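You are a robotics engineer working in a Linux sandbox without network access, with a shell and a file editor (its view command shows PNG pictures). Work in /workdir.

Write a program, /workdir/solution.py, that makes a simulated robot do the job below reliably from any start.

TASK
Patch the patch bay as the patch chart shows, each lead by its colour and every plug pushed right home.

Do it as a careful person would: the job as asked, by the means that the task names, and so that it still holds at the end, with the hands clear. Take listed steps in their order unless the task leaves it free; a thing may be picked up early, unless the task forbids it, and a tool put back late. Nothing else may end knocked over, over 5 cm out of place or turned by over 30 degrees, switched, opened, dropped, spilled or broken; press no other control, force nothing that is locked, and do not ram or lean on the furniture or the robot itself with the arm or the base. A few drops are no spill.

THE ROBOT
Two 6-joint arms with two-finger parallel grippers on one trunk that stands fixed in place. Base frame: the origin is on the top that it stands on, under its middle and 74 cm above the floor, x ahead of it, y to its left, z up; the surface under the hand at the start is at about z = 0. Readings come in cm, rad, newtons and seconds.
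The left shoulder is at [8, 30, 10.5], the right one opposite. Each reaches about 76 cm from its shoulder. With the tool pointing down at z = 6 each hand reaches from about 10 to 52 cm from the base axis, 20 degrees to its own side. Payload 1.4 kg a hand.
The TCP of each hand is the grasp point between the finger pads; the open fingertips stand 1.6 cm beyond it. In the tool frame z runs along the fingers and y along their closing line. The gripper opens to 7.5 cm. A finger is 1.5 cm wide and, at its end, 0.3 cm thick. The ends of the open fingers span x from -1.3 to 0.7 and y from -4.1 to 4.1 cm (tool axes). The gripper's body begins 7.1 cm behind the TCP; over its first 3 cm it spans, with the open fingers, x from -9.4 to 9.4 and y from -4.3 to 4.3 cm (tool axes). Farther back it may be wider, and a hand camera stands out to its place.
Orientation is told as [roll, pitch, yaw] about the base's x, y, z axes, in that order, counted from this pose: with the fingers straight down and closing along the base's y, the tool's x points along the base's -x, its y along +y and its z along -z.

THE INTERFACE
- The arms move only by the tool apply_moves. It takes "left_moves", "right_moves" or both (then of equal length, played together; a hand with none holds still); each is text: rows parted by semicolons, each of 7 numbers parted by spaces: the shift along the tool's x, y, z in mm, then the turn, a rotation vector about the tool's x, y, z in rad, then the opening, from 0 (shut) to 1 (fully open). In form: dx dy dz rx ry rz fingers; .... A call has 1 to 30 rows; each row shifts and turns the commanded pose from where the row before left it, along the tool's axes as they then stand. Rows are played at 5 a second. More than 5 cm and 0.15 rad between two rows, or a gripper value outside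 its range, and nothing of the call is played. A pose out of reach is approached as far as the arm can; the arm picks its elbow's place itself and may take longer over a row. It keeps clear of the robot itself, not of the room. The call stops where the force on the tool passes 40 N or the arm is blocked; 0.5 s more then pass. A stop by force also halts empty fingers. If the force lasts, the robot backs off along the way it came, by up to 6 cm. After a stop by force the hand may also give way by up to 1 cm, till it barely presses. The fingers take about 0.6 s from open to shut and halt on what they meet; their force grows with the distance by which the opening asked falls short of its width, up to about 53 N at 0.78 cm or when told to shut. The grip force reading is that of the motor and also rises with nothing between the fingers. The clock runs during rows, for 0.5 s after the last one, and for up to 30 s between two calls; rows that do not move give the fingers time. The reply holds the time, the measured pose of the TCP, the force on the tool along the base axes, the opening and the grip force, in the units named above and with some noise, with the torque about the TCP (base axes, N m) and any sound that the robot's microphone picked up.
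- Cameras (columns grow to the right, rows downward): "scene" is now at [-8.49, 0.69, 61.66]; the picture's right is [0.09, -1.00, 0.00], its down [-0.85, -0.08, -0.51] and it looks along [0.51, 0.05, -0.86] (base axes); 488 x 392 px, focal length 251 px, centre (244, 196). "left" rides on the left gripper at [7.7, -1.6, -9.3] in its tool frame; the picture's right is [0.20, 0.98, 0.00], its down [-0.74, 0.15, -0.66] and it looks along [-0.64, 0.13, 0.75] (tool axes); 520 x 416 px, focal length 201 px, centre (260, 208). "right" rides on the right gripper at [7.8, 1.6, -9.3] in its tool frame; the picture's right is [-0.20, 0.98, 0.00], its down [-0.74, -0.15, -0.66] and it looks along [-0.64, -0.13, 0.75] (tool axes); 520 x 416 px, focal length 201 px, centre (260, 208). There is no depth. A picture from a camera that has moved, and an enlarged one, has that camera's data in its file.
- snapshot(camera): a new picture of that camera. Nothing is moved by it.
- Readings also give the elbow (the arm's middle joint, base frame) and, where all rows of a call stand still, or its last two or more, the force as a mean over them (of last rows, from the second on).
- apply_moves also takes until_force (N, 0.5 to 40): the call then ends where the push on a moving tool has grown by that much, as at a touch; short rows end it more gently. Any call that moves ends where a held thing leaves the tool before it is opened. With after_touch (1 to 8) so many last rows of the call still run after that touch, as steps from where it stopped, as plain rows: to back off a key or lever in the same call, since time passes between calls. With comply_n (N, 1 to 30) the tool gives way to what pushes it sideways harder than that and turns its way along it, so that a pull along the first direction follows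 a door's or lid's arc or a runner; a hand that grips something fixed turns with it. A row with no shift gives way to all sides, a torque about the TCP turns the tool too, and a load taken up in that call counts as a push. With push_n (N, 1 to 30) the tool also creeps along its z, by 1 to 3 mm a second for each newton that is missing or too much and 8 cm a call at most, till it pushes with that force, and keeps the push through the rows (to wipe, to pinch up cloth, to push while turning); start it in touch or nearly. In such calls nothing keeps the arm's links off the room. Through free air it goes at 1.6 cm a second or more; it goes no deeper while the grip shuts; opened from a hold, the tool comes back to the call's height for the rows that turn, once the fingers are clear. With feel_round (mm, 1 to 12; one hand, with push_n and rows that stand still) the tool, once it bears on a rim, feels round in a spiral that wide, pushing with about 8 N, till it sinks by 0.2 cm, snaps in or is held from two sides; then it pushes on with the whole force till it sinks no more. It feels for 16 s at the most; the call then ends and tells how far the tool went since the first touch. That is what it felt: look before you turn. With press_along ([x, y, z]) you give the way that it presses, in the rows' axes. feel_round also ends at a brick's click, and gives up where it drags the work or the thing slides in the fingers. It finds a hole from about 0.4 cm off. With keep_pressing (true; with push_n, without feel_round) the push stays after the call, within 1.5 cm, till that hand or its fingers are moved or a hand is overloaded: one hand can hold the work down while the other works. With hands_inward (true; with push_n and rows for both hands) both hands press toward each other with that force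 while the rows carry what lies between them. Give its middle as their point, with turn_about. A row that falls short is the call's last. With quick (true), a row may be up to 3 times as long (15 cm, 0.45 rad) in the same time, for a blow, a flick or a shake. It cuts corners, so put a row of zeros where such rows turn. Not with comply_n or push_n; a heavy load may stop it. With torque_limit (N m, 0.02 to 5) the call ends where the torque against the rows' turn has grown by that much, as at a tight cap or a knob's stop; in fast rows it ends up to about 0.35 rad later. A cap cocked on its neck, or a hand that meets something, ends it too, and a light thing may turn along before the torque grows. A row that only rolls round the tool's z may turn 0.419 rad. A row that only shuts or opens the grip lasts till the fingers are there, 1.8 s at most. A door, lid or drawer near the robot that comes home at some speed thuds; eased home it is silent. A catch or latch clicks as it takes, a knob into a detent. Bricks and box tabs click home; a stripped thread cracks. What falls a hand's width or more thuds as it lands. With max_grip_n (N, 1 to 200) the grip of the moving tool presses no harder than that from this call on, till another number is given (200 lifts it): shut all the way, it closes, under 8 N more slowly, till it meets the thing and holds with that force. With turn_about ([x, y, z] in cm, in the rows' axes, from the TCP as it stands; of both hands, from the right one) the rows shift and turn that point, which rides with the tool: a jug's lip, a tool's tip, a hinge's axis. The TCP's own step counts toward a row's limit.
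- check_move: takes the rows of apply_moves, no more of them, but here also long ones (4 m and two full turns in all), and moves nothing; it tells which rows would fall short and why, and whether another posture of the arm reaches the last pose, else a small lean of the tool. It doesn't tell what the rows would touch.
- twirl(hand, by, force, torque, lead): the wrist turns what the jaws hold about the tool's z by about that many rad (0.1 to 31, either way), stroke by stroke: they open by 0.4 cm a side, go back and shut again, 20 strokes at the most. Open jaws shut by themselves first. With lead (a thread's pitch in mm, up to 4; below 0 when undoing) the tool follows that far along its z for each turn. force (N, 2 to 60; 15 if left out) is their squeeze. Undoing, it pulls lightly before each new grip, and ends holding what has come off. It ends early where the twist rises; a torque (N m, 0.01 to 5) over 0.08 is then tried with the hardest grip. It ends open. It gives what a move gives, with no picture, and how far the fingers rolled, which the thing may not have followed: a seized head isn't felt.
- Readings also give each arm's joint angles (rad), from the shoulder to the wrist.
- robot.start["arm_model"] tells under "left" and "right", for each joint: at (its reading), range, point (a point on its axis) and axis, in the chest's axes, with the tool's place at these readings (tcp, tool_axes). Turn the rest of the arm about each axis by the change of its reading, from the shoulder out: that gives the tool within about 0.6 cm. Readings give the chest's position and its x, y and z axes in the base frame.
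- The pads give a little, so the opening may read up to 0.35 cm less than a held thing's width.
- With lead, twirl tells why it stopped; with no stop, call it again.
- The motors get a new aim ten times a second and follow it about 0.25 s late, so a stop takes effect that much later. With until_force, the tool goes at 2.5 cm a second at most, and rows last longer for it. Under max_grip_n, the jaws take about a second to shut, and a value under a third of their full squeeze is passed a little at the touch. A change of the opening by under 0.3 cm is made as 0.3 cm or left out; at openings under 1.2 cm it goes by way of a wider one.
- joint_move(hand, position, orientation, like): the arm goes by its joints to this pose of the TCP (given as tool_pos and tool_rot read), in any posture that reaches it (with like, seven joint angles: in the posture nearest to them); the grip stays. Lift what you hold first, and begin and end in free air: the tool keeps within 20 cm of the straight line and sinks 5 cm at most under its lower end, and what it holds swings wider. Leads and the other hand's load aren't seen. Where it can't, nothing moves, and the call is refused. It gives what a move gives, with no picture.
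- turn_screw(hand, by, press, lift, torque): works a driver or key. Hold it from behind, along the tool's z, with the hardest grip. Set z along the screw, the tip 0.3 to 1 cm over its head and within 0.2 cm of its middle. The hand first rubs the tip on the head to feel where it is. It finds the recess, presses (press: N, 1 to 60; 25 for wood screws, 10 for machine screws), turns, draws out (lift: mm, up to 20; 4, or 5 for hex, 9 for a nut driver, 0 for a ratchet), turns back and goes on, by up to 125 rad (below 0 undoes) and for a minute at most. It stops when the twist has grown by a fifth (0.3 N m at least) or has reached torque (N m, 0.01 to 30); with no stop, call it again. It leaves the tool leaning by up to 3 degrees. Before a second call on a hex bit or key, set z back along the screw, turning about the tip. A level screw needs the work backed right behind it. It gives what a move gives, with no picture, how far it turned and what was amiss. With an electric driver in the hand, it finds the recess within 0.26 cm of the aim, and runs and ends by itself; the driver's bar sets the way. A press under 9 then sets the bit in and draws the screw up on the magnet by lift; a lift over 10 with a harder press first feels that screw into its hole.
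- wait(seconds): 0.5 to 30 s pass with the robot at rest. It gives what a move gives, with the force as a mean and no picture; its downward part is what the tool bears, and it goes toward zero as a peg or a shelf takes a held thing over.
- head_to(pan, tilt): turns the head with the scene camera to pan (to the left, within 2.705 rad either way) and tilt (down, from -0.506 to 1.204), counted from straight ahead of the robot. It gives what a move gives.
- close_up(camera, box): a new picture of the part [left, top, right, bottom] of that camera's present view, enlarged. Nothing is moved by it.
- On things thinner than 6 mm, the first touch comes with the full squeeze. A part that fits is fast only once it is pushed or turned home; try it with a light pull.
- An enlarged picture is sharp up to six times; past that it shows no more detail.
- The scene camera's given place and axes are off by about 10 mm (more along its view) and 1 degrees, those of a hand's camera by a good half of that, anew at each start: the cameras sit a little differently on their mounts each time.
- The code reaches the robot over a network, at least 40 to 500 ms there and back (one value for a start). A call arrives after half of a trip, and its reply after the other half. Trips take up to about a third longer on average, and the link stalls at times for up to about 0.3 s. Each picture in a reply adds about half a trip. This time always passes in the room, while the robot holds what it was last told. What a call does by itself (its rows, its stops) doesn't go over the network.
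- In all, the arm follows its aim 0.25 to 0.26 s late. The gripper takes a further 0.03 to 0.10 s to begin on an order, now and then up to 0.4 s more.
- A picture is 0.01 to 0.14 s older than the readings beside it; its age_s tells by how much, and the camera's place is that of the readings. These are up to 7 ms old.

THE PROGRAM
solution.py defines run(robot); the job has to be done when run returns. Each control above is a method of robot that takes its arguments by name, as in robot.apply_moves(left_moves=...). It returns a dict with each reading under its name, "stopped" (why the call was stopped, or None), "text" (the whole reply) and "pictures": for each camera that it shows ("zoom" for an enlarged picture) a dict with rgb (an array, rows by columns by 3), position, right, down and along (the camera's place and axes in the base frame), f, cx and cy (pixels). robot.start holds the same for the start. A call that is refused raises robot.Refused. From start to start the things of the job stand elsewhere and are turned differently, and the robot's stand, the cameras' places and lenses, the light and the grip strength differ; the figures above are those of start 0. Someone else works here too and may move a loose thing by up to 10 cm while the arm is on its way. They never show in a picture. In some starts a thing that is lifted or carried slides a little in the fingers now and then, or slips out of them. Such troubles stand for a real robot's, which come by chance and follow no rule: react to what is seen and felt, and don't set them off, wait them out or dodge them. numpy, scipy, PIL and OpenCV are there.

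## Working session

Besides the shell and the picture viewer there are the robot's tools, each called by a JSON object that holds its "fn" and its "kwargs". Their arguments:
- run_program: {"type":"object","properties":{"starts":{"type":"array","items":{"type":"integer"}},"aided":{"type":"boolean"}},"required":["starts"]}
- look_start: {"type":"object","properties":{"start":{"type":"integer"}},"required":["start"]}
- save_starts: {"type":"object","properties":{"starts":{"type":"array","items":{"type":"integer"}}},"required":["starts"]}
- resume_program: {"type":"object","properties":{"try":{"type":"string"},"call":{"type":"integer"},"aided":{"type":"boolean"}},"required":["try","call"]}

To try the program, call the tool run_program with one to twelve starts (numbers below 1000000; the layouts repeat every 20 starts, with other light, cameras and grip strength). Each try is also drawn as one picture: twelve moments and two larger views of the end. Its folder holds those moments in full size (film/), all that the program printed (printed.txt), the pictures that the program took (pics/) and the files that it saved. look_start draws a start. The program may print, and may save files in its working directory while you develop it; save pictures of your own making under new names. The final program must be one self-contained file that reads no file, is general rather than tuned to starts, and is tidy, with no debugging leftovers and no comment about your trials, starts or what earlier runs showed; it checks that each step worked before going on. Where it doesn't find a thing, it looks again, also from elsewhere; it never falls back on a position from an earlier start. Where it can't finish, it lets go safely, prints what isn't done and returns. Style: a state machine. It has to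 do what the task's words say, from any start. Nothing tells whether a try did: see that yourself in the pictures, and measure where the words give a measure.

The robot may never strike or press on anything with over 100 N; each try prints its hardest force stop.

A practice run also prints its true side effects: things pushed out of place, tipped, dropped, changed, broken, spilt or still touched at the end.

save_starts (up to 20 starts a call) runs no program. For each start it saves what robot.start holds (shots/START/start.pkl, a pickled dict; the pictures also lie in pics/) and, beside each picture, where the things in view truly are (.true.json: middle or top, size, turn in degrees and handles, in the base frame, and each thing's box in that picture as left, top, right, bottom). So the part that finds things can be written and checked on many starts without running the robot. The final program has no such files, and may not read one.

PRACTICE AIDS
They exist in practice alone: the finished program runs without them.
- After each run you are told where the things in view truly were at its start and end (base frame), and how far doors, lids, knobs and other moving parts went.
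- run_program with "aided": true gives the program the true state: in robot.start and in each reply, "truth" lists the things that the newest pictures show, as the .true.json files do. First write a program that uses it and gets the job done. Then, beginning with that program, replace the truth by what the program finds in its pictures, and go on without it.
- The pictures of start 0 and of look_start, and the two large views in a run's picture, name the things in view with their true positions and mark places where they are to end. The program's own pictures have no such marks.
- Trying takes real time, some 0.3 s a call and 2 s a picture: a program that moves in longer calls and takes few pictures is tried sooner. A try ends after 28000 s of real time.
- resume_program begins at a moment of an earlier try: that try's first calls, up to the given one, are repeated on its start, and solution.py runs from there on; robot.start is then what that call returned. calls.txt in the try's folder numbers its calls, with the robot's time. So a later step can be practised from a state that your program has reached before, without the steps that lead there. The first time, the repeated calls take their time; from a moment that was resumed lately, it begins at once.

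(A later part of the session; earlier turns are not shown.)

```bash
cd /workdir && cat src/g_plan.py
```

```text
# ---------------------------------------------------------------- planning

PIN_GAP, BARREL_GAP, TIGHT_GAP, LOOKING_GAP, LETTING_GAP = 2.2, 2.8, 2.0, 3.5, 2.5
PIN_GRIP = TIP - 0.45                  # where along a plug the TCP stands to take its pin
HOLD = np.array([0.2, 0.0, 0.7])       # the barrel's middle in the hand that plugs it in
HOLD_ANGLE = 30                        # between that hand's fingers and the plug, in degrees
CABLE = 32.0                           # how far a plug has to go to draw all of its lead along
HELD = Plug(HOLD, np.array([np.sin(np.radians(HOLD_ANGLE)), 0, np.cos(np.radians(HOLD_ANGLE))]), 1.0)
BOARD_HALF = 19.5                      # half the width of the chart's board
TETHER = 21.0                          # how far a plug can be taken from its lead's other one
SPAN = 24.0                            # how far a loose plug trails behind its lead's other one
# Balls that the robot keeps its hands out of: the arms' feet and the mast.
TRUNK = np.array([(2.9, y, 3.7, 9.8) for y in (30, -30)] + [(0, 0, z, 4.5) for z in range(4, 45, 4)])
Grasp = namedtuple('Grasp', 'cost side pose gap')
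Meeting = namedtuple('Meeting', 'give yaw')


@functools.lru_cache(maxsize=None)
def finger_balls(gap):
    """Balls (x, y, z, radius) that fill the two fingers, in the tool's axes."""
    balls = []
    for depth in (0.2, 1.0, 2.0, 3.2, 4.5, 6.0, 7.5):
        radius = min(0.15 + 0.12 * depth, 1.0)
        for x in np.linspace(radius - 0.5 - 0.87 * depth, 0.7 - radius, 2 + int(0.6 * depth)):
            balls += [(x, y * (gap / 2 + radius), FINGER_END - depth, radius) for y in (-1, 1)]
    return np.array(balls)


@functools.lru_cache(maxsize=None)
def body_balls(side):
    """The same for the gripper's rail, its motor and its camera."""
    rail = [(x, y, -8.4, 1.3) for x in (-8.1, -5, -2, 1) for y in (-4.3, -1.5, 1.5, 4.3)]
    return np.array(rail + [(-4.4, 0, -12.5, 4.0), (5, -side, -11.5, 1.2), (8.6, -1.7 * side, -10.3, 2.4)])


def plug_balls(plug):
    places = [(TIP - 0.3, PIN_RADIUS), (3.0, PIN_RADIUS), (2.0, PIN_RADIUS)]
    places += [(along, BARREL_RADIUS) for along in (1.0, 0.0, -1.0)]
    return np.array([(*(plug.centre + along * plug.axis), radius) for along, radius in places])


def moved_balls(balls, pose):
    return np.column_stack([pose.p + balls[:, :3] @ pose.R.T, balls[:, 3]])


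def lowest(balls):
    return (balls[:, 2] - balls[:, 3]).min()


def apart(balls, others):
    return (np.linalg.norm(balls[:, None, :3] - others[:, :3], axis=-1) - balls[:, 3:] - others[:, 3]).min()


def rod(a, b):
    return np.column_stack([np.linspace(a, b, 12), np.full(12, 4.0)])


class Figure:
    """Balls that fill an arm whose tool is at a pose."""

    def __init__(self, side, pose, gap, held=None):
        elbow, wrist, _ = links(side, joints_for(side, pose))
        ends, shoulder = finger_balls(round(gap, 1)), SHOULDER * [1, side, 1]
        self.ends = moved_balls(ends if held is None else np.vstack([ends, plug_balls(held)]), pose)
        self.body = np.vstack([moved_balls(body_balls(side), pose), [(*elbow, 6.0), (*wrist, 4.5)]])
        self.upper_arm = rod(shoulder + SHOULDER_OFFSET * unit((wrist - shoulder) * [1, 1, 0]), elbow)
        self.limbs = np.vstack([self.upper_arm, rod(elbow, wrist)])
        # The robot guards its limbs against a coarser shape of the hand.
        self.guard = moved_balls(np.array([(7.8, -2.1 * side, -11.2, 2.3), (-3.0, 0, -5.3, 7.4)]), pose)

    def apart(self, other):
        return min(apart(np.vstack([self.ends, self.body]), np.vstack([other.ends, other.body])) - 1.0,
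                   apart(np.vstack([self.guard, self.limbs]), other.limbs), apart(self.limbs, other.guard))


class Room:
    """What the hands have to keep clear of."""

    def __init__(self, arms):
        self.arms = arms
        self.bay = self.board = Pose(np.array([200.0, 0, 0]), np.eye(3))
        self.edges = []        # of the table, where the walls are
        self.seated = {}       # colour by jack, as (row, column)
        self.loose = []        # (colour, plug)
        self.whims = np.zeros(1000)

    def vary(self, setbacks):
        """Draws small costs for the choices to come, so that what has failed isn't repeated exactly."""
        self.whims = np.random.default_rng(int(2 * setbacks)).normal(0, min(0.15 * setbacks, 0.45), 1000)

    def mouth(self, jack):
        return self.bay.p + self.bay.R @ JACKS[jack]

    def from_bay(self, points):
        beyond = np.abs((points - self.bay.p) @ self.bay.R)[..., :2] - BAY_HALF
        beyond = np.concatenate([beyond, points[..., 2:] - PANEL_Z - 0.1], axis=-1)
        return np.linalg.norm(np.maximum(beyond, 0), axis=-1) + np.minimum(beyond.max(axis=-1), 0)

    def catch(self, plug):
        """Where a lead that runs straight back from this plug meets the bay, and how far it is under it."""
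        line = plug.centre * [1, 1, 0] - np.arange(2, 17.5, 0.5)[:, None] * heading(bearing(plug.axis))
        distances = self.from_bay(line + UP)
        return line[np.argmax(distances <= max(distances.min(), 0))], 0.5 * np.sum(distances < 0.5)

    def space(self, balls):
        """The least distance of these balls from the bay, its plugs, the chart's board and the walls."""
        points = balls[:, :3]
        distances = [self.from_bay(points)] + [np.sign(a) * (a + b * points[:, 0] - points[:, 1]) for a, b in self.edges]
        behind, along, _ = ((points - self.board.p) @ self.board.R).T
        distances.append(np.maximum(-behind, np.abs(along) - BOARD_HALF))
        for jack in self.seated:
            away = points - self.mouth(jack)
            away[:, 2] -= np.clip(away[:, 2], 0, 3.2)
            distances.append(np.linalg.norm(away, axis=1) - BARREL_RADIUS)
        return (np.min(distances, axis=0) - balls[:, 3]).min()

    def clearance(self, side, pose, gap, held=None, floor=-9.0, alone=False):
        """How near the arm comes to anything; fingers and a held plug may go down to `floor`.

        `alone` leaves out the other arm, which will be elsewhere by then.
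        """
        arm, other = Figure(side, pose, gap, held), self.arms[-side]
        return min(apart(arm.guard, np.vstack([arm.upper_arm, TRUNK])), self.space(arm.ends), lowest(arm.ends) - floor,
                   self.space(arm.body) - 0.4, lowest(arm.body) - 2.0,
                   np.inf if alone else arm.apart(Figure(other.side, other.pose, other.gap, other.load)))

    def awkwardness(self, spots, others):
        """A cost for plugs to lie at these spots: near the bay, a shoulder or other plugs."""
        costs = np.maximum(7 - self.from_bay(spots), 0)
        costs += np.maximum(21 - np.hypot(spots[:, 0] - SHOULDER[0], np.abs(spots[:, 1]) - SHOULDER[1]), 0)
        for other in others:
            costs += np.maximum(6 - np.linalg.norm(spots - other.centre - other.axis, axis=1), 0)
        return costs

    def others(self, plug):
        """The loose plugs but that one."""
        return [other for _, other in self.loose if np.linalg.norm(other.centre - plug.centre) > 1.2]

    def crowding(self, pose, gap, others):
        """How near the fingers come to other plugs."""
        return min((apart(moved_balls(finger_balls(round(gap, 1)), pose), plug_balls(other)) for other in others), default=np.inf)


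def sweep(side, a, b):
    """Poses along the line from a to b that turn the tool the way its joints can go."""
    qa, qb = joints_for(side, a), joints_for(side, b)
    count = int(np.ceil(max(np.abs(qb - qa).max() / 0.11, np.linalg.norm(b.p - a.p) / 3.0,
                            np.linalg.norm(rotvec(a.R.T @ b.R)) / 0.11, 1)))
    poses = []
    for share in np.arange(1, count) / count:
        arc = links(side, qa + share * (qb - qa))[2]
        line = eased(side, Pose(a.p + share * (b.p - a.p), arc.R))
        poses.append(line if leeway(joints_for(side, line)) > 0 else arc)
    return poses + [b]


def routes(room, arm, start, goal, alone=False):
    """Ways to a pose that go up, across and down: the clear ones from the lowest up, then the nearly clear ones."""
    def clearance(pose):
        return room.clearance(side, pose, max(arm.gap, arm.opening * STROKE), arm.load, 1.0, alone)

    side = arm.side
    wanted, tight = min(1.5, clearance(start) - 0.2, clearance(goal) - 0.2), []
    for level in (0, 7, 9, 11, 13, 15.5, 18, 21, 25):
        if 0 < level < min(start.p[2], goal.p[2]):
            continue
        up, down = (eased(side, shifted(pose, UP * (level - pose.p[2]))) if level > pose.p[2] else pose
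                    for pose in (start, goal))
        across = sweep(side, up, down)
        poses = sweep(side, start, up) * (up is not start) + across + sweep(side, down, goal) * (down is not goal)
        least = min(clearance(pose) for pose in poses)
        if least >= wanted and clearance(across[len(across) // 2]) >= min(1.5, wanted + 1):
            yield poses
        else:
            tight.append((0.02 * level - least, poses))
    yield from (poses for _, poses in sorted(tight, key=lambda way: way[0]))


def in_step(ways):
    """Ways for both hands, one of them held back so that they stay apart and don't strain the lead between them."""
    ways = {arm: [arm.pose, *poses] for arm, poses in ways.items()}
    figures = [[Figure(arm.side, pose, 1.3, arm.load) for pose in poses] for arm, poses in ways.items()]
    rears = [[rear(placed(arm.load, pose)) for pose in poses] for arm, poses in ways.items()]
    counts = np.array([len(poses) for poses in ways.values()])

    def beats(delay):
        delays = np.maximum([delay, -delay], 0)
        return np.clip(np.arange(1, (counts + delays).max())[:, None] - delays, 0, counts - 1)

    def merit(delay):
        return min(min(figures[0][i].apart(figures[1][j]), SPAN + 3 - np.linalg.norm(rears[0][i] - rears[1][j]), 3)
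                   for i, j in beats(delay)) - 0.02 * abs(delay)

    best = beats(max(range(1 - counts[0], counts[1]), key=merit))
    return {arm: [poses[k] for k in order] for (arm, poses), order in zip(ways.items(), best.T)}


def parked(side):
    """Where an arm is out of the scene camera's way. Its elbow then stands out behind, so it mustn't swing."""
    return Pose(np.array([26.0, 30.0 * side, 32.0]), tool_axes(0, 65))


def ready(side):
    """Where an arm goes into and out of its parked pose."""
    return Pose(np.array([29.0, 28.0 * side, 20.0]), tool_axes(0, 20))


def across_plug(plug, along, ahead, pitch, roll):
    """The tool's pose with the fingertips just past a lying plug's axis, `along` cm from the barrel's middle.

    The camera is on the pin's side if `ahead` is 1, and on the cable's side if it is -1.
    """
    x = ahead * plug.axis
    z = unit(x * x[2] - UP)
    axes = turn(np.radians(roll) * x) @ np.column_stack([x, np.cross(z, x), z]) @ turn([0, -np.radians(pitch), 0])
    pose = Pose(plug.centre + along * plug.axis - 0.9 * axes[:, 2], axes)
    floor = PANEL_Z * (plug.centre[2] > PANEL_Z)
    return shifted(pose, UP * max(floor - 0.1 - lowest(moved_balls(finger_balls(0.6), pose)), 0))


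def best_grasp(room, plug, sides, by_pin, least=0.2):
    """The best way to take a lying plug by its pin, or else by its barrel; None if there is none."""
    if by_pin:
        ways = itertools.product([PIN_GAP], [PIN_GRIP], [1], (0, 6, -6, -12), (0, 10, -10, 20, -20))
    else:
        ways = itertools.product((BARREL_GAP, TIGHT_GAP), [0.3], (1, -1), range(-30, 31, 15), (0, 17, -17))
    others, found = room.others(plug), []
    for whim, (gap, *way) in zip(room.whims, ways):
        pose = across_plug(plug, *way)
        above = shifted(pose, -2.5 * pose.R[:, 2])
        for side in sides:
            free = min(leeway(joints_for(side, pose)), leeway(joints_for(side, above)))
            if free < 0.04:
                continue
            # The fingertips touch the panel to take a plug from it, and may graze the wall to get in behind a barrel.
            low = shifted(pose, UP * 1.2 * (plug.centre[2] > PANEL_Z))
            clear = min(room.clearance(side, low, gap), room.clearance(side, above, gap) + 0.4, room.crowding(pose, gap, others) + 0.5)
            if not by_pin and room.from_bay(pose.p) < 3:
                clear += 0.8
            if clear > least:
                cost = (0.03 * (abs(way[2]) + abs(way[3])) + 0.4 * (gap == TIGHT_GAP) - 4 * min(free, 0.25)
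                        - 1.5 * min(clear, 1.6) + 0.02 * flat_distance(pose.p, SHOULDER * [1, side, 1]) + 0.5 * whim)
                found.append(Grasp(cost, side, pose, gap))
    return min(found, key=lambda grasp: grasp.cost, default=None)


def way_out(room, side, start, held, catch):
    """Poses that draw all of a lead out from where it is caught under the bay.

    The pull is steep: that takes the bay's weight off the cable, where a flat one would drag the bay along.
    """
    plug, best = placed(held, start), (-np.inf, [start])
    for whim, (swing, rise) in zip(room.whims, itertools.product(range(-75, 76, 15), (0.8, 1.2, 1.8, 2.6))):
        way = heading(bearing(plug.axis) + swing)
        outward = room.from_bay(catch + 5 * way + UP) - room.from_bay(catch + UP)
        path, end = [start], catch + (CABLE + 4) * unit(way + rise * UP)
        for pose in steps(start, shifted(start, end - plug.centre), 1.8, 1):
            pose = eased(side, Pose(pose.p, about_z(np.clip(swing, -5 * len(path), 5 * len(path))) @ start.R))
            if (leeway(joints_for(side, pose)) < 0.04 or pose.p[0] < 8
                    or room.clearance(side, pose, 1.3, held) < min(0.4 * len(path), 1.5)):
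                break
            path.append(pose)
        merit = np.linalg.norm(path[-1].p - catch) - 0.02 * abs(swing) - abs(rise - 1.5) + 0.8 * outward + 3 * whim
        best = max(best, (merit, path), key=lambda item: item[0])
    return best[1]


def resting_pose(room, side, pose, held, pickers, anchor, reach):
    """Where a hand can lay its plug down so that one of the pickers can take its pin; None if nowhere."""
    now = placed(held, pose)
    others = room.others(now)
    spots = np.mgrid[16:42:2.0, -36:37:2.0, 0.7:1].reshape(3, -1).T
    costs = 0.1 * np.linalg.norm(spots - now.centre, axis=1) + room.awkwardness(spots, others) + room.whims[:len(spots)]
    costs += 0.8 * np.maximum(np.linalg.norm((spots - anchor)[:, :2], axis=1) - reach, 0)
    turns = sorted(range(-170, 180, 20), key=abs)
    ways = sorted((cost + 0.008 * abs(a), k, a) for k, cost in enumerate(costs) if cost < costs.min() + 6 for a in turns)
    slope = np.degrees(np.arctan2(held.axis[2], abs(held.axis[0]))) * np.sign(held.axis[0])
    for _, k, angle in ways[:3000]:
        lying = Plug(spots[k], heading(bearing(now.axis) + angle), 1.0)
        pick = across_plug(lying, PIN_GRIP, 1, 0, 0)
        if not any(leeway(joints_for(s, pick)) > 0.2 and room.clearance(s, pick, PIN_GAP, alone=True) > 3 for s in pickers):
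            continue
        for pitch in sorted(range(-30, 31, 10), key=lambda a: abs(a + slope))[:3]:
            axes = tool_axes(bearing(-np.sign(held.axis[0]) * lying.axis), pitch)
            lay = Pose(lying.centre - axes @ held.centre, axes)
            lay = shifted(lay, UP * (0.25 - lowest(moved_balls(np.vstack([finger_balls(1.3), plug_balls(held)]), lay))))
            if (min(leeway(joints_for(side, shifted(lay, UP * z))) for z in (0, 2.5)) > 0.06
                    and room.clearance(side, lay, BARREL_GAP, held) > 1 and room.crowding(lay, BARREL_GAP, others) > 0.5):
                return lay
    return None


def barrel_hold(plug, yaw, angle=HOLD_ANGLE):
    """The pose in which a hand that comes along a bearing holds an upright plug for plugging it in."""
    level = unit(heading(yaw) - plug.axis * (heading(yaw) @ plug.axis))
    cos, sin = np.cos(np.radians(angle)), np.sin(np.radians(angle))
    x, z = sin * plug.axis - cos * level, cos * plug.axis + sin * level
    axes = np.column_stack([x, np.cross(z, x), z])
    return Pose(plug.centre - axes @ HOLD, axes)


def stand_off(hold, distance):
    """A pose from which the open fingers come sideways onto an upright barrel."""
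    return shifted(hold, distance * hold.R @ unit([0.77, 0, -0.64]))


def backed_off(pose):
    return shifted(pose, pose.R @ [1.0, 0, -7.0])


def meeting(room, side, held, end, tethered):
    """Where a hand that holds a pin offers the plug, and along which bearing the other hand comes.

    The lead's other end should be far enough off for the cable not to loop round the plug.
    """
    lean = np.degrees(np.arctan2(held.axis[2], held.axis[0]))
    places = itertools.product(range(16, 31, 2), range(-6, 7, 3), (12, 13.5, 15, 17, 19), (0, -12, 12))
    ways = []
    for whim, (x, y, z, swing) in zip(room.whims, places):
        place = np.array([x, y, z], float)
        distance = flat_distance(place, end)
        cost = 0.3 * z + 0.06 * abs(x - 22) + 0.04 * abs(swing) + 0.03 * abs(y) + whim
        if tethered:
            cost += 0.5 * max(distance - TETHER + 3, 0) + 0.1 * max(TETHER - 6 - distance, 0)
        else:
            cost += 0.08 * abs(distance - SPAN)
        ways.append((cost, Meeting(Pose(place, tool_axes(swing - 90 * side, 75 - lean)), swing + 85 * side)))
    for _, way in sorted(ways, key=lambda item: item[0]):
        hold = barrel_hold(placed(held, way.give), way.yaw)
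        poses = [(side, way.give), (side, backed_off(way.give)), (-side, hold), (-side, stand_off(hold, 5))]
        if all(leeway(joints_for(s, pose)) > 0.15 and room.clearance(s, pose, LOOKING_GAP, alone=True) > 1.8 for s, pose in poses):
            return way
    raise Setback('there is no room to hand the plug over')


def trailed(end, places):
    """Where a lead's loose plug comes to lie when its other one is taken to each of these places."""
    away = (end - places) * [1, 1, 0]
    return end - away * np.maximum(1 - SPAN / np.maximum(np.linalg.norm(away, axis=-1, keepdims=True), 1), 0)


def hoisting_stops(arm):
    """Poses that lift a lead by one plug till it hangs free, and let it down in front of the bay."""
    x, y, _ = arm.pose.p
    stops = [(np.clip(x, 26, 32), np.clip(y, -12, 12), 33, 20), (18, -10 * arm.side, 33, 60), (18, -10 * arm.side, 20, 60)]
    return [eased(arm.side, Pose(np.array(place, float), tool_axes(-yaw * arm.side, 55))) for *place, yaw in stops]


def drawing_pose(room, arm, end, others, pull):
    """Where a hand holds its plug low, for the lead's other one to lie flat and free toward the other hand.

    That one is now at `end`, and is to be dragged about `pull` cm.
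    """
    spots = np.mgrid[12:31:1.5, -27:28:1.5, 7.1:8].reshape(3, -1).T
    ends, distances = trailed(end, spots), np.linalg.norm((spots - end)[:, :2], axis=1)
    cable = np.linspace(ends, spots * [1, 1, 0], 9)
    costs = (0.5 * np.maximum(SPAN + pull - distances, 0) + 0.1 * distances + 0.05 * np.abs(spots[:, 0] - 20)
             + 0.7 * room.awkwardness(ends, others) + 0.5 * np.maximum(2.5 - room.from_bay(cable).min(axis=0), 0)
             + 0.4 * np.maximum(17 - arm.side * (spots - ends)[:, 1], 0) + room.whims[:len(spots)])
    # The less the hand is turned toward the loose end, the less the lead is twisted once it is patched.
    for _, k, yaw in sorted((cost + 0.02 * yaw, k, yaw) for k, cost in enumerate(costs) for yaw in range(0, 76, 15)):
        pose = barrel_hold(Plug(spots[k], -UP, 1.0), -arm.side * yaw)
        if leeway(joints_for(arm.side, pose)) > 0.1 and room.clearance(arm.side, pose, 1.3, arm.load) > 2:
            return pose
    raise Setback('there is no room to stretch the lead')


def waiting_pose(room, arm, poses):
    """Where a hand waits with a lead's second pin while the other takes the first plug to these poses."""
    other = room.arms[-arm.side]
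    figures = [Figure(other.side, pose, LETTING_GAP, other.load) for pose in poses]
    rears = np.array([rear(placed(other.load, pose)) for pose in poses])
    ways = [(0.0, arm.pose)]
    for angle, distance, z, pitch in itertools.product(range(75, 181, 15), range(14, 31, 2), (12, 15, 18), (0, 25, 50)):
        place = rears[-1] * [1, 1, 0] + distance * heading(arm.side * angle) + z * UP
        ways.append((0.015 * abs(angle - 120) + 0.01 * abs(pitch - 25) + 0.1 * abs(z - 13),
                     Pose(place, tool_axes(arm.side * (angle - 180), pitch))))
    spans = [np.linalg.norm(rear(placed(arm.load, pose)) - rears, axis=1).max() for _, pose in ways]
    for k in np.argsort([cost + 0.25 * abs(span - TETHER + 2) for (cost, _), span in zip(ways, spans)]):
        pose = ways[k][1]
        if (spans[k] < TETHER + 2 and leeway(joints_for(arm.side, pose)) > 0.1
                and room.clearance(arm.side, pose, PIN_GAP, arm.load, 6.0, alone=True) > 2
                and all(figure.apart(Figure(arm.side, pose, PIN_GAP, arm.load)) > 3 for figure in figures)):
            return pose
    raise Setback('there is no room for both hands')


def over_jack(panel, jack, held, yaw, height):
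    """The tool's pose that has the held plug square to the panel, its tip at a height over a jack."""
    level = unit(UP - held.axis * held.axis[2])
    across = heading(yaw) @ panel.R.T
    axes = (np.column_stack([-panel.R[:, 2], across, np.cross(across, panel.R[:, 2])])
            @ np.array([held.axis, level, np.cross(held.axis, level)]))
    return Pose(panel.p + panel.R @ (JACKS[jack] + height * UP) - axes @ (held.centre + TIP * held.axis), axes)


def plugging_way(room, arm, jack, held=HELD):
    """How well a hand reaches and sees a jack, and the bearing, counted on the bay, along which it does."""
    mouth = room.mouth(jack)
    empty = np.array([room.mouth(other) for other in np.ndindex(2, 6) if other not in room.seated])

    def merit(yaw):
        home, over, high = (over_jack(room.bay, jack, held, yaw, height) for height in (-PIN_LENGTH, 0.7, 4.0))
        free = min(leeway(joints_for(arm.side, pose)) for pose in (home, high))
        view = arm.lens.placed(over)
        sight = np.linspace(mouth, view.eye, 12)[2:8]
        unhidden = min((flat_distance(point, room.mouth(other)) for point in sight for other in room.seated), default=2.0)
        return (10 * min(free, 0.35) - 10 * (free < 0.04) + 2 * min(room.clearance(arm.side, home, LETTING_GAP, alone=True), 1.2)
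                + 0.25 * min(view.shows(empty, 20).sum(), 7) + 1.5 * min(unhidden, 1.6) - 0.01 * abs(yaw + 15 * arm.side)
                + 0.7 * room.whims[yaw])

    return max((merit(yaw), yaw) for yaw in range(-55, 56, 5))
```

```bash
cd /workdir && sed -n 1,380p src/k_job.py
```

```text
# ---------------------------------------------------------------- the job

PUSHES = (14, 18, 22, 24)              # newtons, one for each round of rocking
LOOKOUTS = ((40, 25, -75), (20, 14, -10), (26, 30, 0))      # x, y and bearing from which the left hand looks round
PIN_WIDTH, BARREL_WIDTH = (0.3, 0.8), (1.0, 1.55)           # what the fingers read when they hold these
TRIES = 14                             # setbacks that one lead may cost
STRIKES = 5                            # setbacks in a row before the hands lay their plugs down


class State(enum.Enum):
    SET_UP = enum.auto()
    SURVEY = enum.auto()
    SEARCH = enum.auto()
    APPROACH = enum.auto()
    PICK = enum.auto()
    FREE = enum.auto()
    SHIFT = enum.auto()
    OFFER = enum.auto()
    TAKE = enum.auto()
    DRAW = enum.auto()
    AIM = enum.auto()
    ENTER = enum.auto()
    PRESS = enum.auto()
    REGRIP = enum.auto()
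    PULL = enum.auto()
    RELEASE = enum.auto()
    REVISIT = enum.auto()
    RECOVER = enum.auto()
    DONE = enum.auto()


class Patcher:
    """The state machine. Each state is a method that returns the next one."""

    def __init__(self, robot):
        self.link = Link(robot)
        self.arms = {arm.side: arm for arm in (Arm(self.link, 'left'), Arm(self.link, 'right'))}
        self.giver, self.taker = self.arms.values()
        self.room = Room(self.arms)
        self.head = self.chart = self.print_ = None
        self.setbacks = Counter()      # by colour
        self.strikes = 0
        self.sides = {}                # the side from which a lead was last picked up, by colour
        self.catches = {}              # where a lead is caught under the bay, by colour
        self.fumbles = Counter()       # tries at the loose plug of a lead that is half patched, by colour
        self.proud = {}                # jacks whose plug isn't known to be home, and how often it was revisited
        self.pinched = set()           # jacks where something has kept a plug from going home
        # The lead in hand: its colour, the plug to pick and how, and where its other plug lies.
        self.colour = self.plug = self.by_pin = self.grasp = self.bias = self.end = self.draws = None
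        # The plug being plugged in: its jack, the hand's bearing, and how deep it is in at least.
        self.jack = self.held = self.target = self.yaw = self.least = self.regripped = None

    def run(self):
        state = State.SET_UP
        while state is not State.DONE:
            note('=====', state.name, self.colour, self.jack, self.link.readings['clock'])  #DBG
            try:
                state = getattr(self, state.name.lower())()
            except (Setback, self.link.robot.Refused) as trouble:
                print(f'{state.name}: {trouble}')
                note('SETBACK', state.name, trouble)  #DBG
                self.setbacks[self.colour] += 1
                self.strikes += 1
                self.room.vary(self.setbacks[self.colour])
                state = State.RECOVER
        self.report()

    def report(self):
        if self.chart is None:
            print('Not done: the bay and its chart were not made out, so nothing is patched.')
            return
        left = [f'{colour} in {("back", "front")[row]} jack {column + 1}'
                for colour in self.chart for row, column in self.open_jacks(colour)]
        left += [f'the plug in {("back", "front")[row]} jack {column + 1} pushed home' for row, column in self.proud]
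        print('Not done: ' + ', '.join(left) if left else 'All leads are patched.')

    # -- what is known

    def open_jacks(self, colour):
        return [jack for jack in enumerate(self.chart[colour]) if jack not in self.room.seated]

    def plugged_jack(self, colour):
        return next((jack for jack, other in self.room.seated.items() if other == colour), None)

    def tether(self, arm):
        """The rear of the present lead's other plug, if that is plugged in or in the other hand."""
        other, jack = self.arms[-arm.side], self.plugged_jack(self.colour)
        if other.load is not None:
            return rear(placed(other.load, other.pose))
        return None if jack is None else self.room.mouth(jack) + 2 * BARREL_HALF * UP

    def leash(self, arm):
        """The point that holds the present lead, and how far from it the hand may lay its plug."""
        if self.colour in self.catches:
            return self.catches[self.colour], flat_distance(self.catches[self.colour], arm.pose.p) - 1
        return (arm.pose.p, np.inf) if self.tether(arm) is None else (self.tether(arm), TETHER - 4)

    def pickers(self, colour):
        """The sides that may pick a lead up: those whose other hand reaches its jacks well."""
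        merits = {side: min(plugging_way(self.room, self.arms[-side], jack)[0] for jack in self.open_jacks(colour))
                  for side in self.arms}
        return [side for side in merits if merits[side] > max(merits.values()) - 2.5]

    def depth(self):
        """How deep the pin is in its jack, by the last look."""
        return max(self.target.depth(self.held.plug), self.least)

    def onward(self):
        """The state that follows from what the hands hold."""
        if self.taker.load is None:
            return State.SURVEY if self.giver.load is None else State.OFFER
        unheld = self.giver.load is None and self.plugged_jack(self.colour) is None
        return State.DRAW if unheld and self.setbacks[self.colour] < TRIES - 3 else State.AIM

    def check_grip(self, arm, width):
        if not width[0] < arm.gap < width[1]:
            arm.load = None
            raise Setback(f"the {arm.hand} hand hasn't got the {self.colour} plug: its fingers are {arm.gap} cm apart")

    # -- moving about

    def is_parked(self, arm):
        return np.linalg.norm(arm.pose.p - parked(arm.side).p) < 3

    def travel(self, arm, goal, then=()):
        """Takes a hand to a pose by the best way that the robot allows."""
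        first = steps(arm.pose, ready(arm.side), 3.0, 0.13) if self.is_parked(arm) else []
        ways = routes(self.room, arm, first[-1] if first else arm.pose, goal)
        best = next(ways)
        way = next((way for way in itertools.chain([best], ways) if arm.reaches(first + way)), best)
        arm.follow([*first, *way, *then])

    def carry(self, goal):
        """Takes the taker to a pose at the bay. The giver comes along if it holds the lead's other plug."""
        if self.giver.load is None:
            self.travel(self.taker, goal)
            return
        self.check_grip(self.giver, PIN_WIDTH)
        wait = waiting_pose(self.room, self.giver, [goal, self.target.pose(self.held.plug, self.yaw, -2.0)])
        note('wait', wait.p, wait.R[:, 2])  #DBG
        self.link.follow(in_step({arm: next(routes(self.room, arm, arm.pose, pose, alone=True))
                                  for arm, pose in ((self.giver, wait), (self.taker, goal))}))

    def park(self, arm):
        if not self.is_parked(arm):
            self.travel(arm, ready(arm.side), steps(ready(arm.side), parked(arm.side), 3.0, 0.13))

    def back_off(self, arm, shift):
        arm.glide(eased(arm.side, shifted(arm.pose, shift)), 2.0)

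    def lay_down(self, arm):
        """Puts the hand's plug on the table where it can be picked up again."""
        lay = resting_pose(self.room, arm.side, arm.pose, arm.load, self.pickers(self.colour), *self.leash(arm))
        if lay is None:
            raise Setback('there is no free place for the plug')
        self.travel(arm, shifted(lay, 2.5 * UP))
        arm.glide(lay, 1.0)
        arm.grip(BARREL_GAP)
        arm.load = None
        self.back_off(arm, 4 * UP)

    # -- finding out what to do next

    def set_up(self):
        """Clears the view, then reads the bay and the chart."""
        for arm in self.arms.values():
            self.park(arm)
            for lean in (-0.3, -0.3, None):
                if calibrate(arm) or lean is None:
                    break
                arm.glide(Pose(arm.pose.p, arm.pose.R @ turn([0, -lean, 0])))
        self.head = Head(self.link, HEAD_TILT - 0.08 * self.setbacks[None])
        panel, view = self.head.find_bay(blank_print(), JACK_PATCHES)
        self.print_ = top_view(view, view.grey, panel, PRINT_HALF, PRINT_SCALE)[0]
        self.room.bay = self.head.set_level(panel)
        self.room.edges = [table_edge(self.head.lens, side) for side in (1, -1)]
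        self.chart, self.room.board = self.head.read_chart()
        print('Chart (back jack, front jack):', {colour: (a + 1, b + 1) for colour, (a, b) in self.chart.items()})
        note('edges', self.room.edges, 'board', self.room.board.p, self.room.board.R[:, 0])  #DBG
        return State.SURVEY

    def survey(self):
        """Checks the bay, finds the loose plugs and chooses the next one."""
        self.colour, self.strikes = None, 0
        for arm in self.arms.values():
            self.park(arm)
        self.check_bay()
        wanted = [colour for colour in self.chart if self.open_jacks(colour) and self.setbacks[colour] < TRIES]
        for self.jack, visits in self.proud.items():
            if visits < (1 if wanted else 4):
                self.colour = self.room.seated[self.jack]
                self.set_giver(-max(self.arms, key=lambda side: plugging_way(self.room, self.arms[side], self.jack)[0]))
                return State.REVISIT
        if not wanted:
            return State.DONE
        self.room.vary(0)
        self.find_loose()
        self.find_catches()
        begun = [colour for colour in wanted if self.plugged_jack(colour) is not None]
        if self.choose(begun or wanted):
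            return State.APPROACH
        self.colour = min(begun or wanted, key=lambda colour: self.setbacks[colour])
        if not begun:
            return State.SEARCH
        # The loose plug is out of reach or sight: its lead is unplugged to draw it into the open.
        self.jack, self.fumbles[self.colour] = self.plugged_jack(self.colour), 0
        self.proud.pop(self.jack, None)
        self.set_giver(self.sides[self.colour])
        self.setbacks[self.colour] += 1
        return State.REVISIT

    def set_giver(self, side):
        self.giver, self.taker, self.draws = self.arms[side], self.arms[-side], 0

    def check_bay(self):
        """Finds the bay again, and takes a jack that shows empty off the list of those done."""
        panel, view = self.head.find_bay(self.print_, JACK_PATCHES + LABEL_PATCHES, self.room.bay)
        self.room.bay = level_pose(panel)
        mark(view, 'bay', panel=panel, whole=True)  #DBG
        for jack in list(self.room.seated):
            patch = (*JACKS[jack][:2], 1.0, 1.0)
            worths = match_patches(view, self.print_, [patch], panel, 0.25)[2]
            if worths.max(initial=0) > 0.85:
                print(f'The {self.room.seated.pop(jack)} plug has come out of its jack.')
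                note('NOTE came out', jack)  #DBG
                self.proud.pop(jack, None)

    def find_loose(self):
        """Lists the plugs that the head sees lying about."""
        views = [self.head.look(np.array([[x, y * side, 0] for x in (8, 50) for y in (-4, 50)])) for side in (1, -1)]
        self.room.loose = []
        for colour in filter(self.open_jacks, self.chart):
            plugs = best_apart([plug for view in views for plug in lying_plugs(view, self.room, colour)])
            self.room.loose += [(colour, plug) for plug in plugs if self.may_be(colour, plug)][:len(self.open_jacks(colour))]
        for view in views: mark(view, 'survey', [p for _, p in self.room.loose], whole=True)  #DBG
        note('loose', [(c[0], p.centre.round(1).tolist(), round(bearing(p.axis)), round(p.score, 2)) for c, p in self.room.loose])  #DBG

    def may_be(self, colour, plug):
        """Whether a plug that seems to lie there can be the loose one of its lead."""
        if colour == self.colour and self.taker.load is not None:
            return 9 < flat_distance(plug.centre, self.taker.pose.p) < CABLE + 2
        jack = self.plugged_jack(colour)
        return jack is None or flat_distance(plug.centre, self.room.mouth(jack)) < CABLE

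    def find_catches(self):
        """Notes which of the leads that lie as they were found run under the bay."""
        for colour in set(self.chart) - set(self.sides):
            found = [self.room.catch(plug) for other, plug in self.room.loose if other == colour]
            place, length = max(found, key=lambda catch: catch[1], default=(None, 0))
            self.catches.pop(colour, None)
            if length > 0:
                self.catches[colour] = place
        note('catches', self.catches)  #DBG

    def choose(self, wanted):
        """Settles on a loose plug and a hand for it: caught leads first, then near ones, by their inner plugs."""
        choices = []
        for colour in wanted:
            caught, begun, pickers = colour in self.catches, self.plugged_jack(colour) is not None, self.pickers(colour)
            plugs = [plug for other, plug in self.room.loose if other == colour and self.fumbles[colour] < 2]
            self.room.vary(self.setbacks[colour])
            for k, (plug, by_pin) in enumerate(itertools.product(plugs, {begun, not caught})):
                grasp = best_grasp(self.room, plug, pickers if by_pin else self.arms, by_pin)
                if grasp is None:
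                    continue
                end = next((other.centre for other in plugs if other is not plug), plug.centre)
                cost = grasp.cost + 0.7 * self.setbacks[colour] + 12 * max(0.6 - plug.score, 0) + 4 * self.room.whims[-1 - k]
                if caught:
                    cost += 0.3 * flat_distance(plug.centre, self.catches[colour]) - 12
                else:
                    cost += 5 * (not by_pin) + 2 * (grasp.side * (plug.centre - end)[1] > 0) - 3 * (colour in self.sides)
                    cost += 0.08 * abs(plug.centre + end)[1]
                choices.append((cost, colour, plug, by_pin, grasp.side, end))
        if choices:
            _, self.colour, self.plug, self.by_pin, side, self.end = min(choices, key=lambda choice: choice[0])
            self.set_giver(side)
            self.room.vary(self.setbacks[self.colour])
            self.fumbles[self.colour] += self.plugged_jack(self.colour) is not None
        return bool(choices)

    def search(self):
        """Looks for a plug with the hands' cameras, which also see behind the bay and under the leads."""
        for arm in self.arms.values():
            for x, y, yaw in LOOKOUTS:
                self.travel(arm, eased(arm.side, Pose(np.array([x, y * arm.side, 15.0]), tool_axes(yaw * arm.side, 0))))
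                view = arm.look().placed(arm.pose)
                self.room.loose = [(colour, plug) for colour, plug in self.room.loose if colour != self.colour]
                self.room.loose += [(self.colour, plug) for plug in lying_plugs(view, self.room, self.colour)[:2]]
                mark(view, 'search', [p for _, p in self.room.loose])  #DBG
                if self.choose([self.colour]):
                    self.park(self.taker)
                    return State.APPROACH
            self.park(arm)
        raise Setback(f'no {self.colour} plug is in view and within reach')

    # -- picking up

    def plan_grasp(self):
        """The grasp in the hand's own readings, which are off from the room by `bias`."""
        plug = self.plug._replace(centre=self.plug.centre - self.bias)
        for self.by_pin in (True, False) if self.by_pin and self.tether(self.giver) is None else (self.by_pin,):
            self.grasp = best_grasp(self.room, plug, [self.giver.side], self.by_pin, 0.0)
            if self.grasp is not None:
                note('grasp', self.by_pin, round(self.grasp.cost, 1), self.giver.hand, self.grasp.pose.p, self.grasp.pose.R[:, 2], self.grasp.gap, 'bias', self.bias)  #DBG
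                return shifted(self.grasp.pose, self.bias)
        raise Setback(f'the {self.colour} plug lies where the {self.giver.hand} hand cannot take it')

    def adopt_plug(self, seen):
        """Takes the hand's sight of the chosen plug for the last one; a small difference is put down to the readings."""
        bias = (self.bias + seen.centre - self.plug.centre) * [1, 1, 0]
        self.bias = bias if np.linalg.norm(bias) < 2.2 else np.zeros(3)
        self.room.loose = [(colour, plug) for colour, plug in self.room.loose if plug is not self.plug]
        self.plug = seen

    def approach(self):
        """Brings the hand over the plug, and follows the plug if it has been moved."""
        arm = self.giver
        arm.opening, self.bias = LOOKING_GAP / STROKE, np.zeros(3)
        for _ in range(3):
            pose = self.plan_grasp()
            hovers = [eased(arm.side, shifted(pose, pose.R @ [x, 0, z])) for x, z in ((-3.5, -7), (0, -7), (2, -7), (0, -11))]
            self.travel(arm, max(hovers, key=lambda hover: min(self.room.clearance(arm.side, hover, LOOKING_GAP), 1.5)))
            view, expected = arm.look().placed(arm.pose), self.plug
            found = [plug for plug in lying_plugs(view, self.room, self.colour, expected.centre, 13) if self.may_be(self.colour, plug)]
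            mark(view, 'hover', found, whole=True, colour=self.colour, guess=expected)  #DBG
            note('hover', [((p.centre - expected.centre).round(1).tolist(), round(bearing(p.axis)), round(p.score, 2)) for p in found])  #DBG
            if not any(flat_distance(plug.centre, expected.centre) < 3 for plug in found):
                found += filter(None, [sight_lying(arm, self.colour, expected)])
            if not found:
                break
            seen = max(found, key=lambda plug: plug.score - 0.1 * min(flat_distance(plug.centre, expected.centre), 4))
            stayed = flat_distance(seen.centre, expected.centre) < 3 and abs(seen.axis @ expected.axis) > 0.85
            self.adopt_plug(seen._replace(axis=np.sign(seen.axis @ expected.axis) * seen.axis) if stayed else seen)
            if stayed:
                return State.PICK
        raise Setback(f"the {self.colour} plug isn't where it was seen")

    def line_up(self):
        """Holds the hand just over the plug till a close look agrees with where it is; gives the grasp."""
        arm, pose = self.giver, self.plan_grasp()
        for _ in range(3):
            above = shifted(pose, -2.5 * pose.R[:, 2])
            if self.room.clearance(arm.side, shifted(above, -self.bias), LOOKING_GAP) < 0:
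                arm.opening = self.grasp.gap / STROKE
            if np.linalg.norm(rotvec(arm.pose.R.T @ pose.R)) > 0.6:
                self.travel(arm, eased(arm.side, shifted(above, 2 * UP)))
            arm.glide(above, 2.0)
            seen = sight_lying(arm, self.colour, self.plug)
            if seen is None:
                raise Setback(f"the {self.colour} plug isn't under the hand")
            self.adopt_plug(seen)
            pose = self.plan_grasp()
            if np.linalg.norm(pose.p - 2.5 * pose.R[:, 2] - arm.pose.p) < 1.8 and np.linalg.norm(rotvec(arm.pose.R.T @ pose.R)) < 0.3:
                break
        return pose

    def pinch(self, pose, inward):
        """Comes down to a grasp and shuts the fingers, `inward` cm farther from the plug's tip."""
        arm, ahead = self.giver, heading(bearing(self.plug.axis))
        arm.opening, goal = self.grasp.gap / STROKE, shifted(pose, -inward * ahead)
        near = shifted(goal, 1.8 * (UP if self.by_pin else -pose.R[:, 2]))
        arm.follow(steps(arm.pose, near, 0.6, 0.06) + steps(near, shifted(goal, -0.3 * UP), 0.6, 0.06), free=False)
        arm.grip(0)
        for _ in range(2):
            if self.by_pin and PIN_WIDTH[1] <= arm.gap < BARREL_WIDTH[1]:
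                # The fingers' slanted edges have met the barrel.
                arm.grip(self.grasp.gap)
                goal = shifted(goal, 0.55 * ahead)
                arm.follow([shifted(goal, 0.6 * UP), shifted(goal, 0.6 * UP), goal, shifted(goal, -0.3 * UP)], free=False)
                arm.grip(0)

    def pick(self):
        """Takes the plug by its pin, or by its barrel if it first has to be freed or laid elsewhere."""
        arm = self.giver
        for miss in range(2):
            if miss:
                arm.grip(LOOKING_GAP)
            pose = self.line_up()
            self.pinch(pose, self.by_pin * (0.5 * miss + 0.4 * (self.plug.axis[2] < -0.15)))
            if arm.gap > PIN_WIDTH[0]:
```

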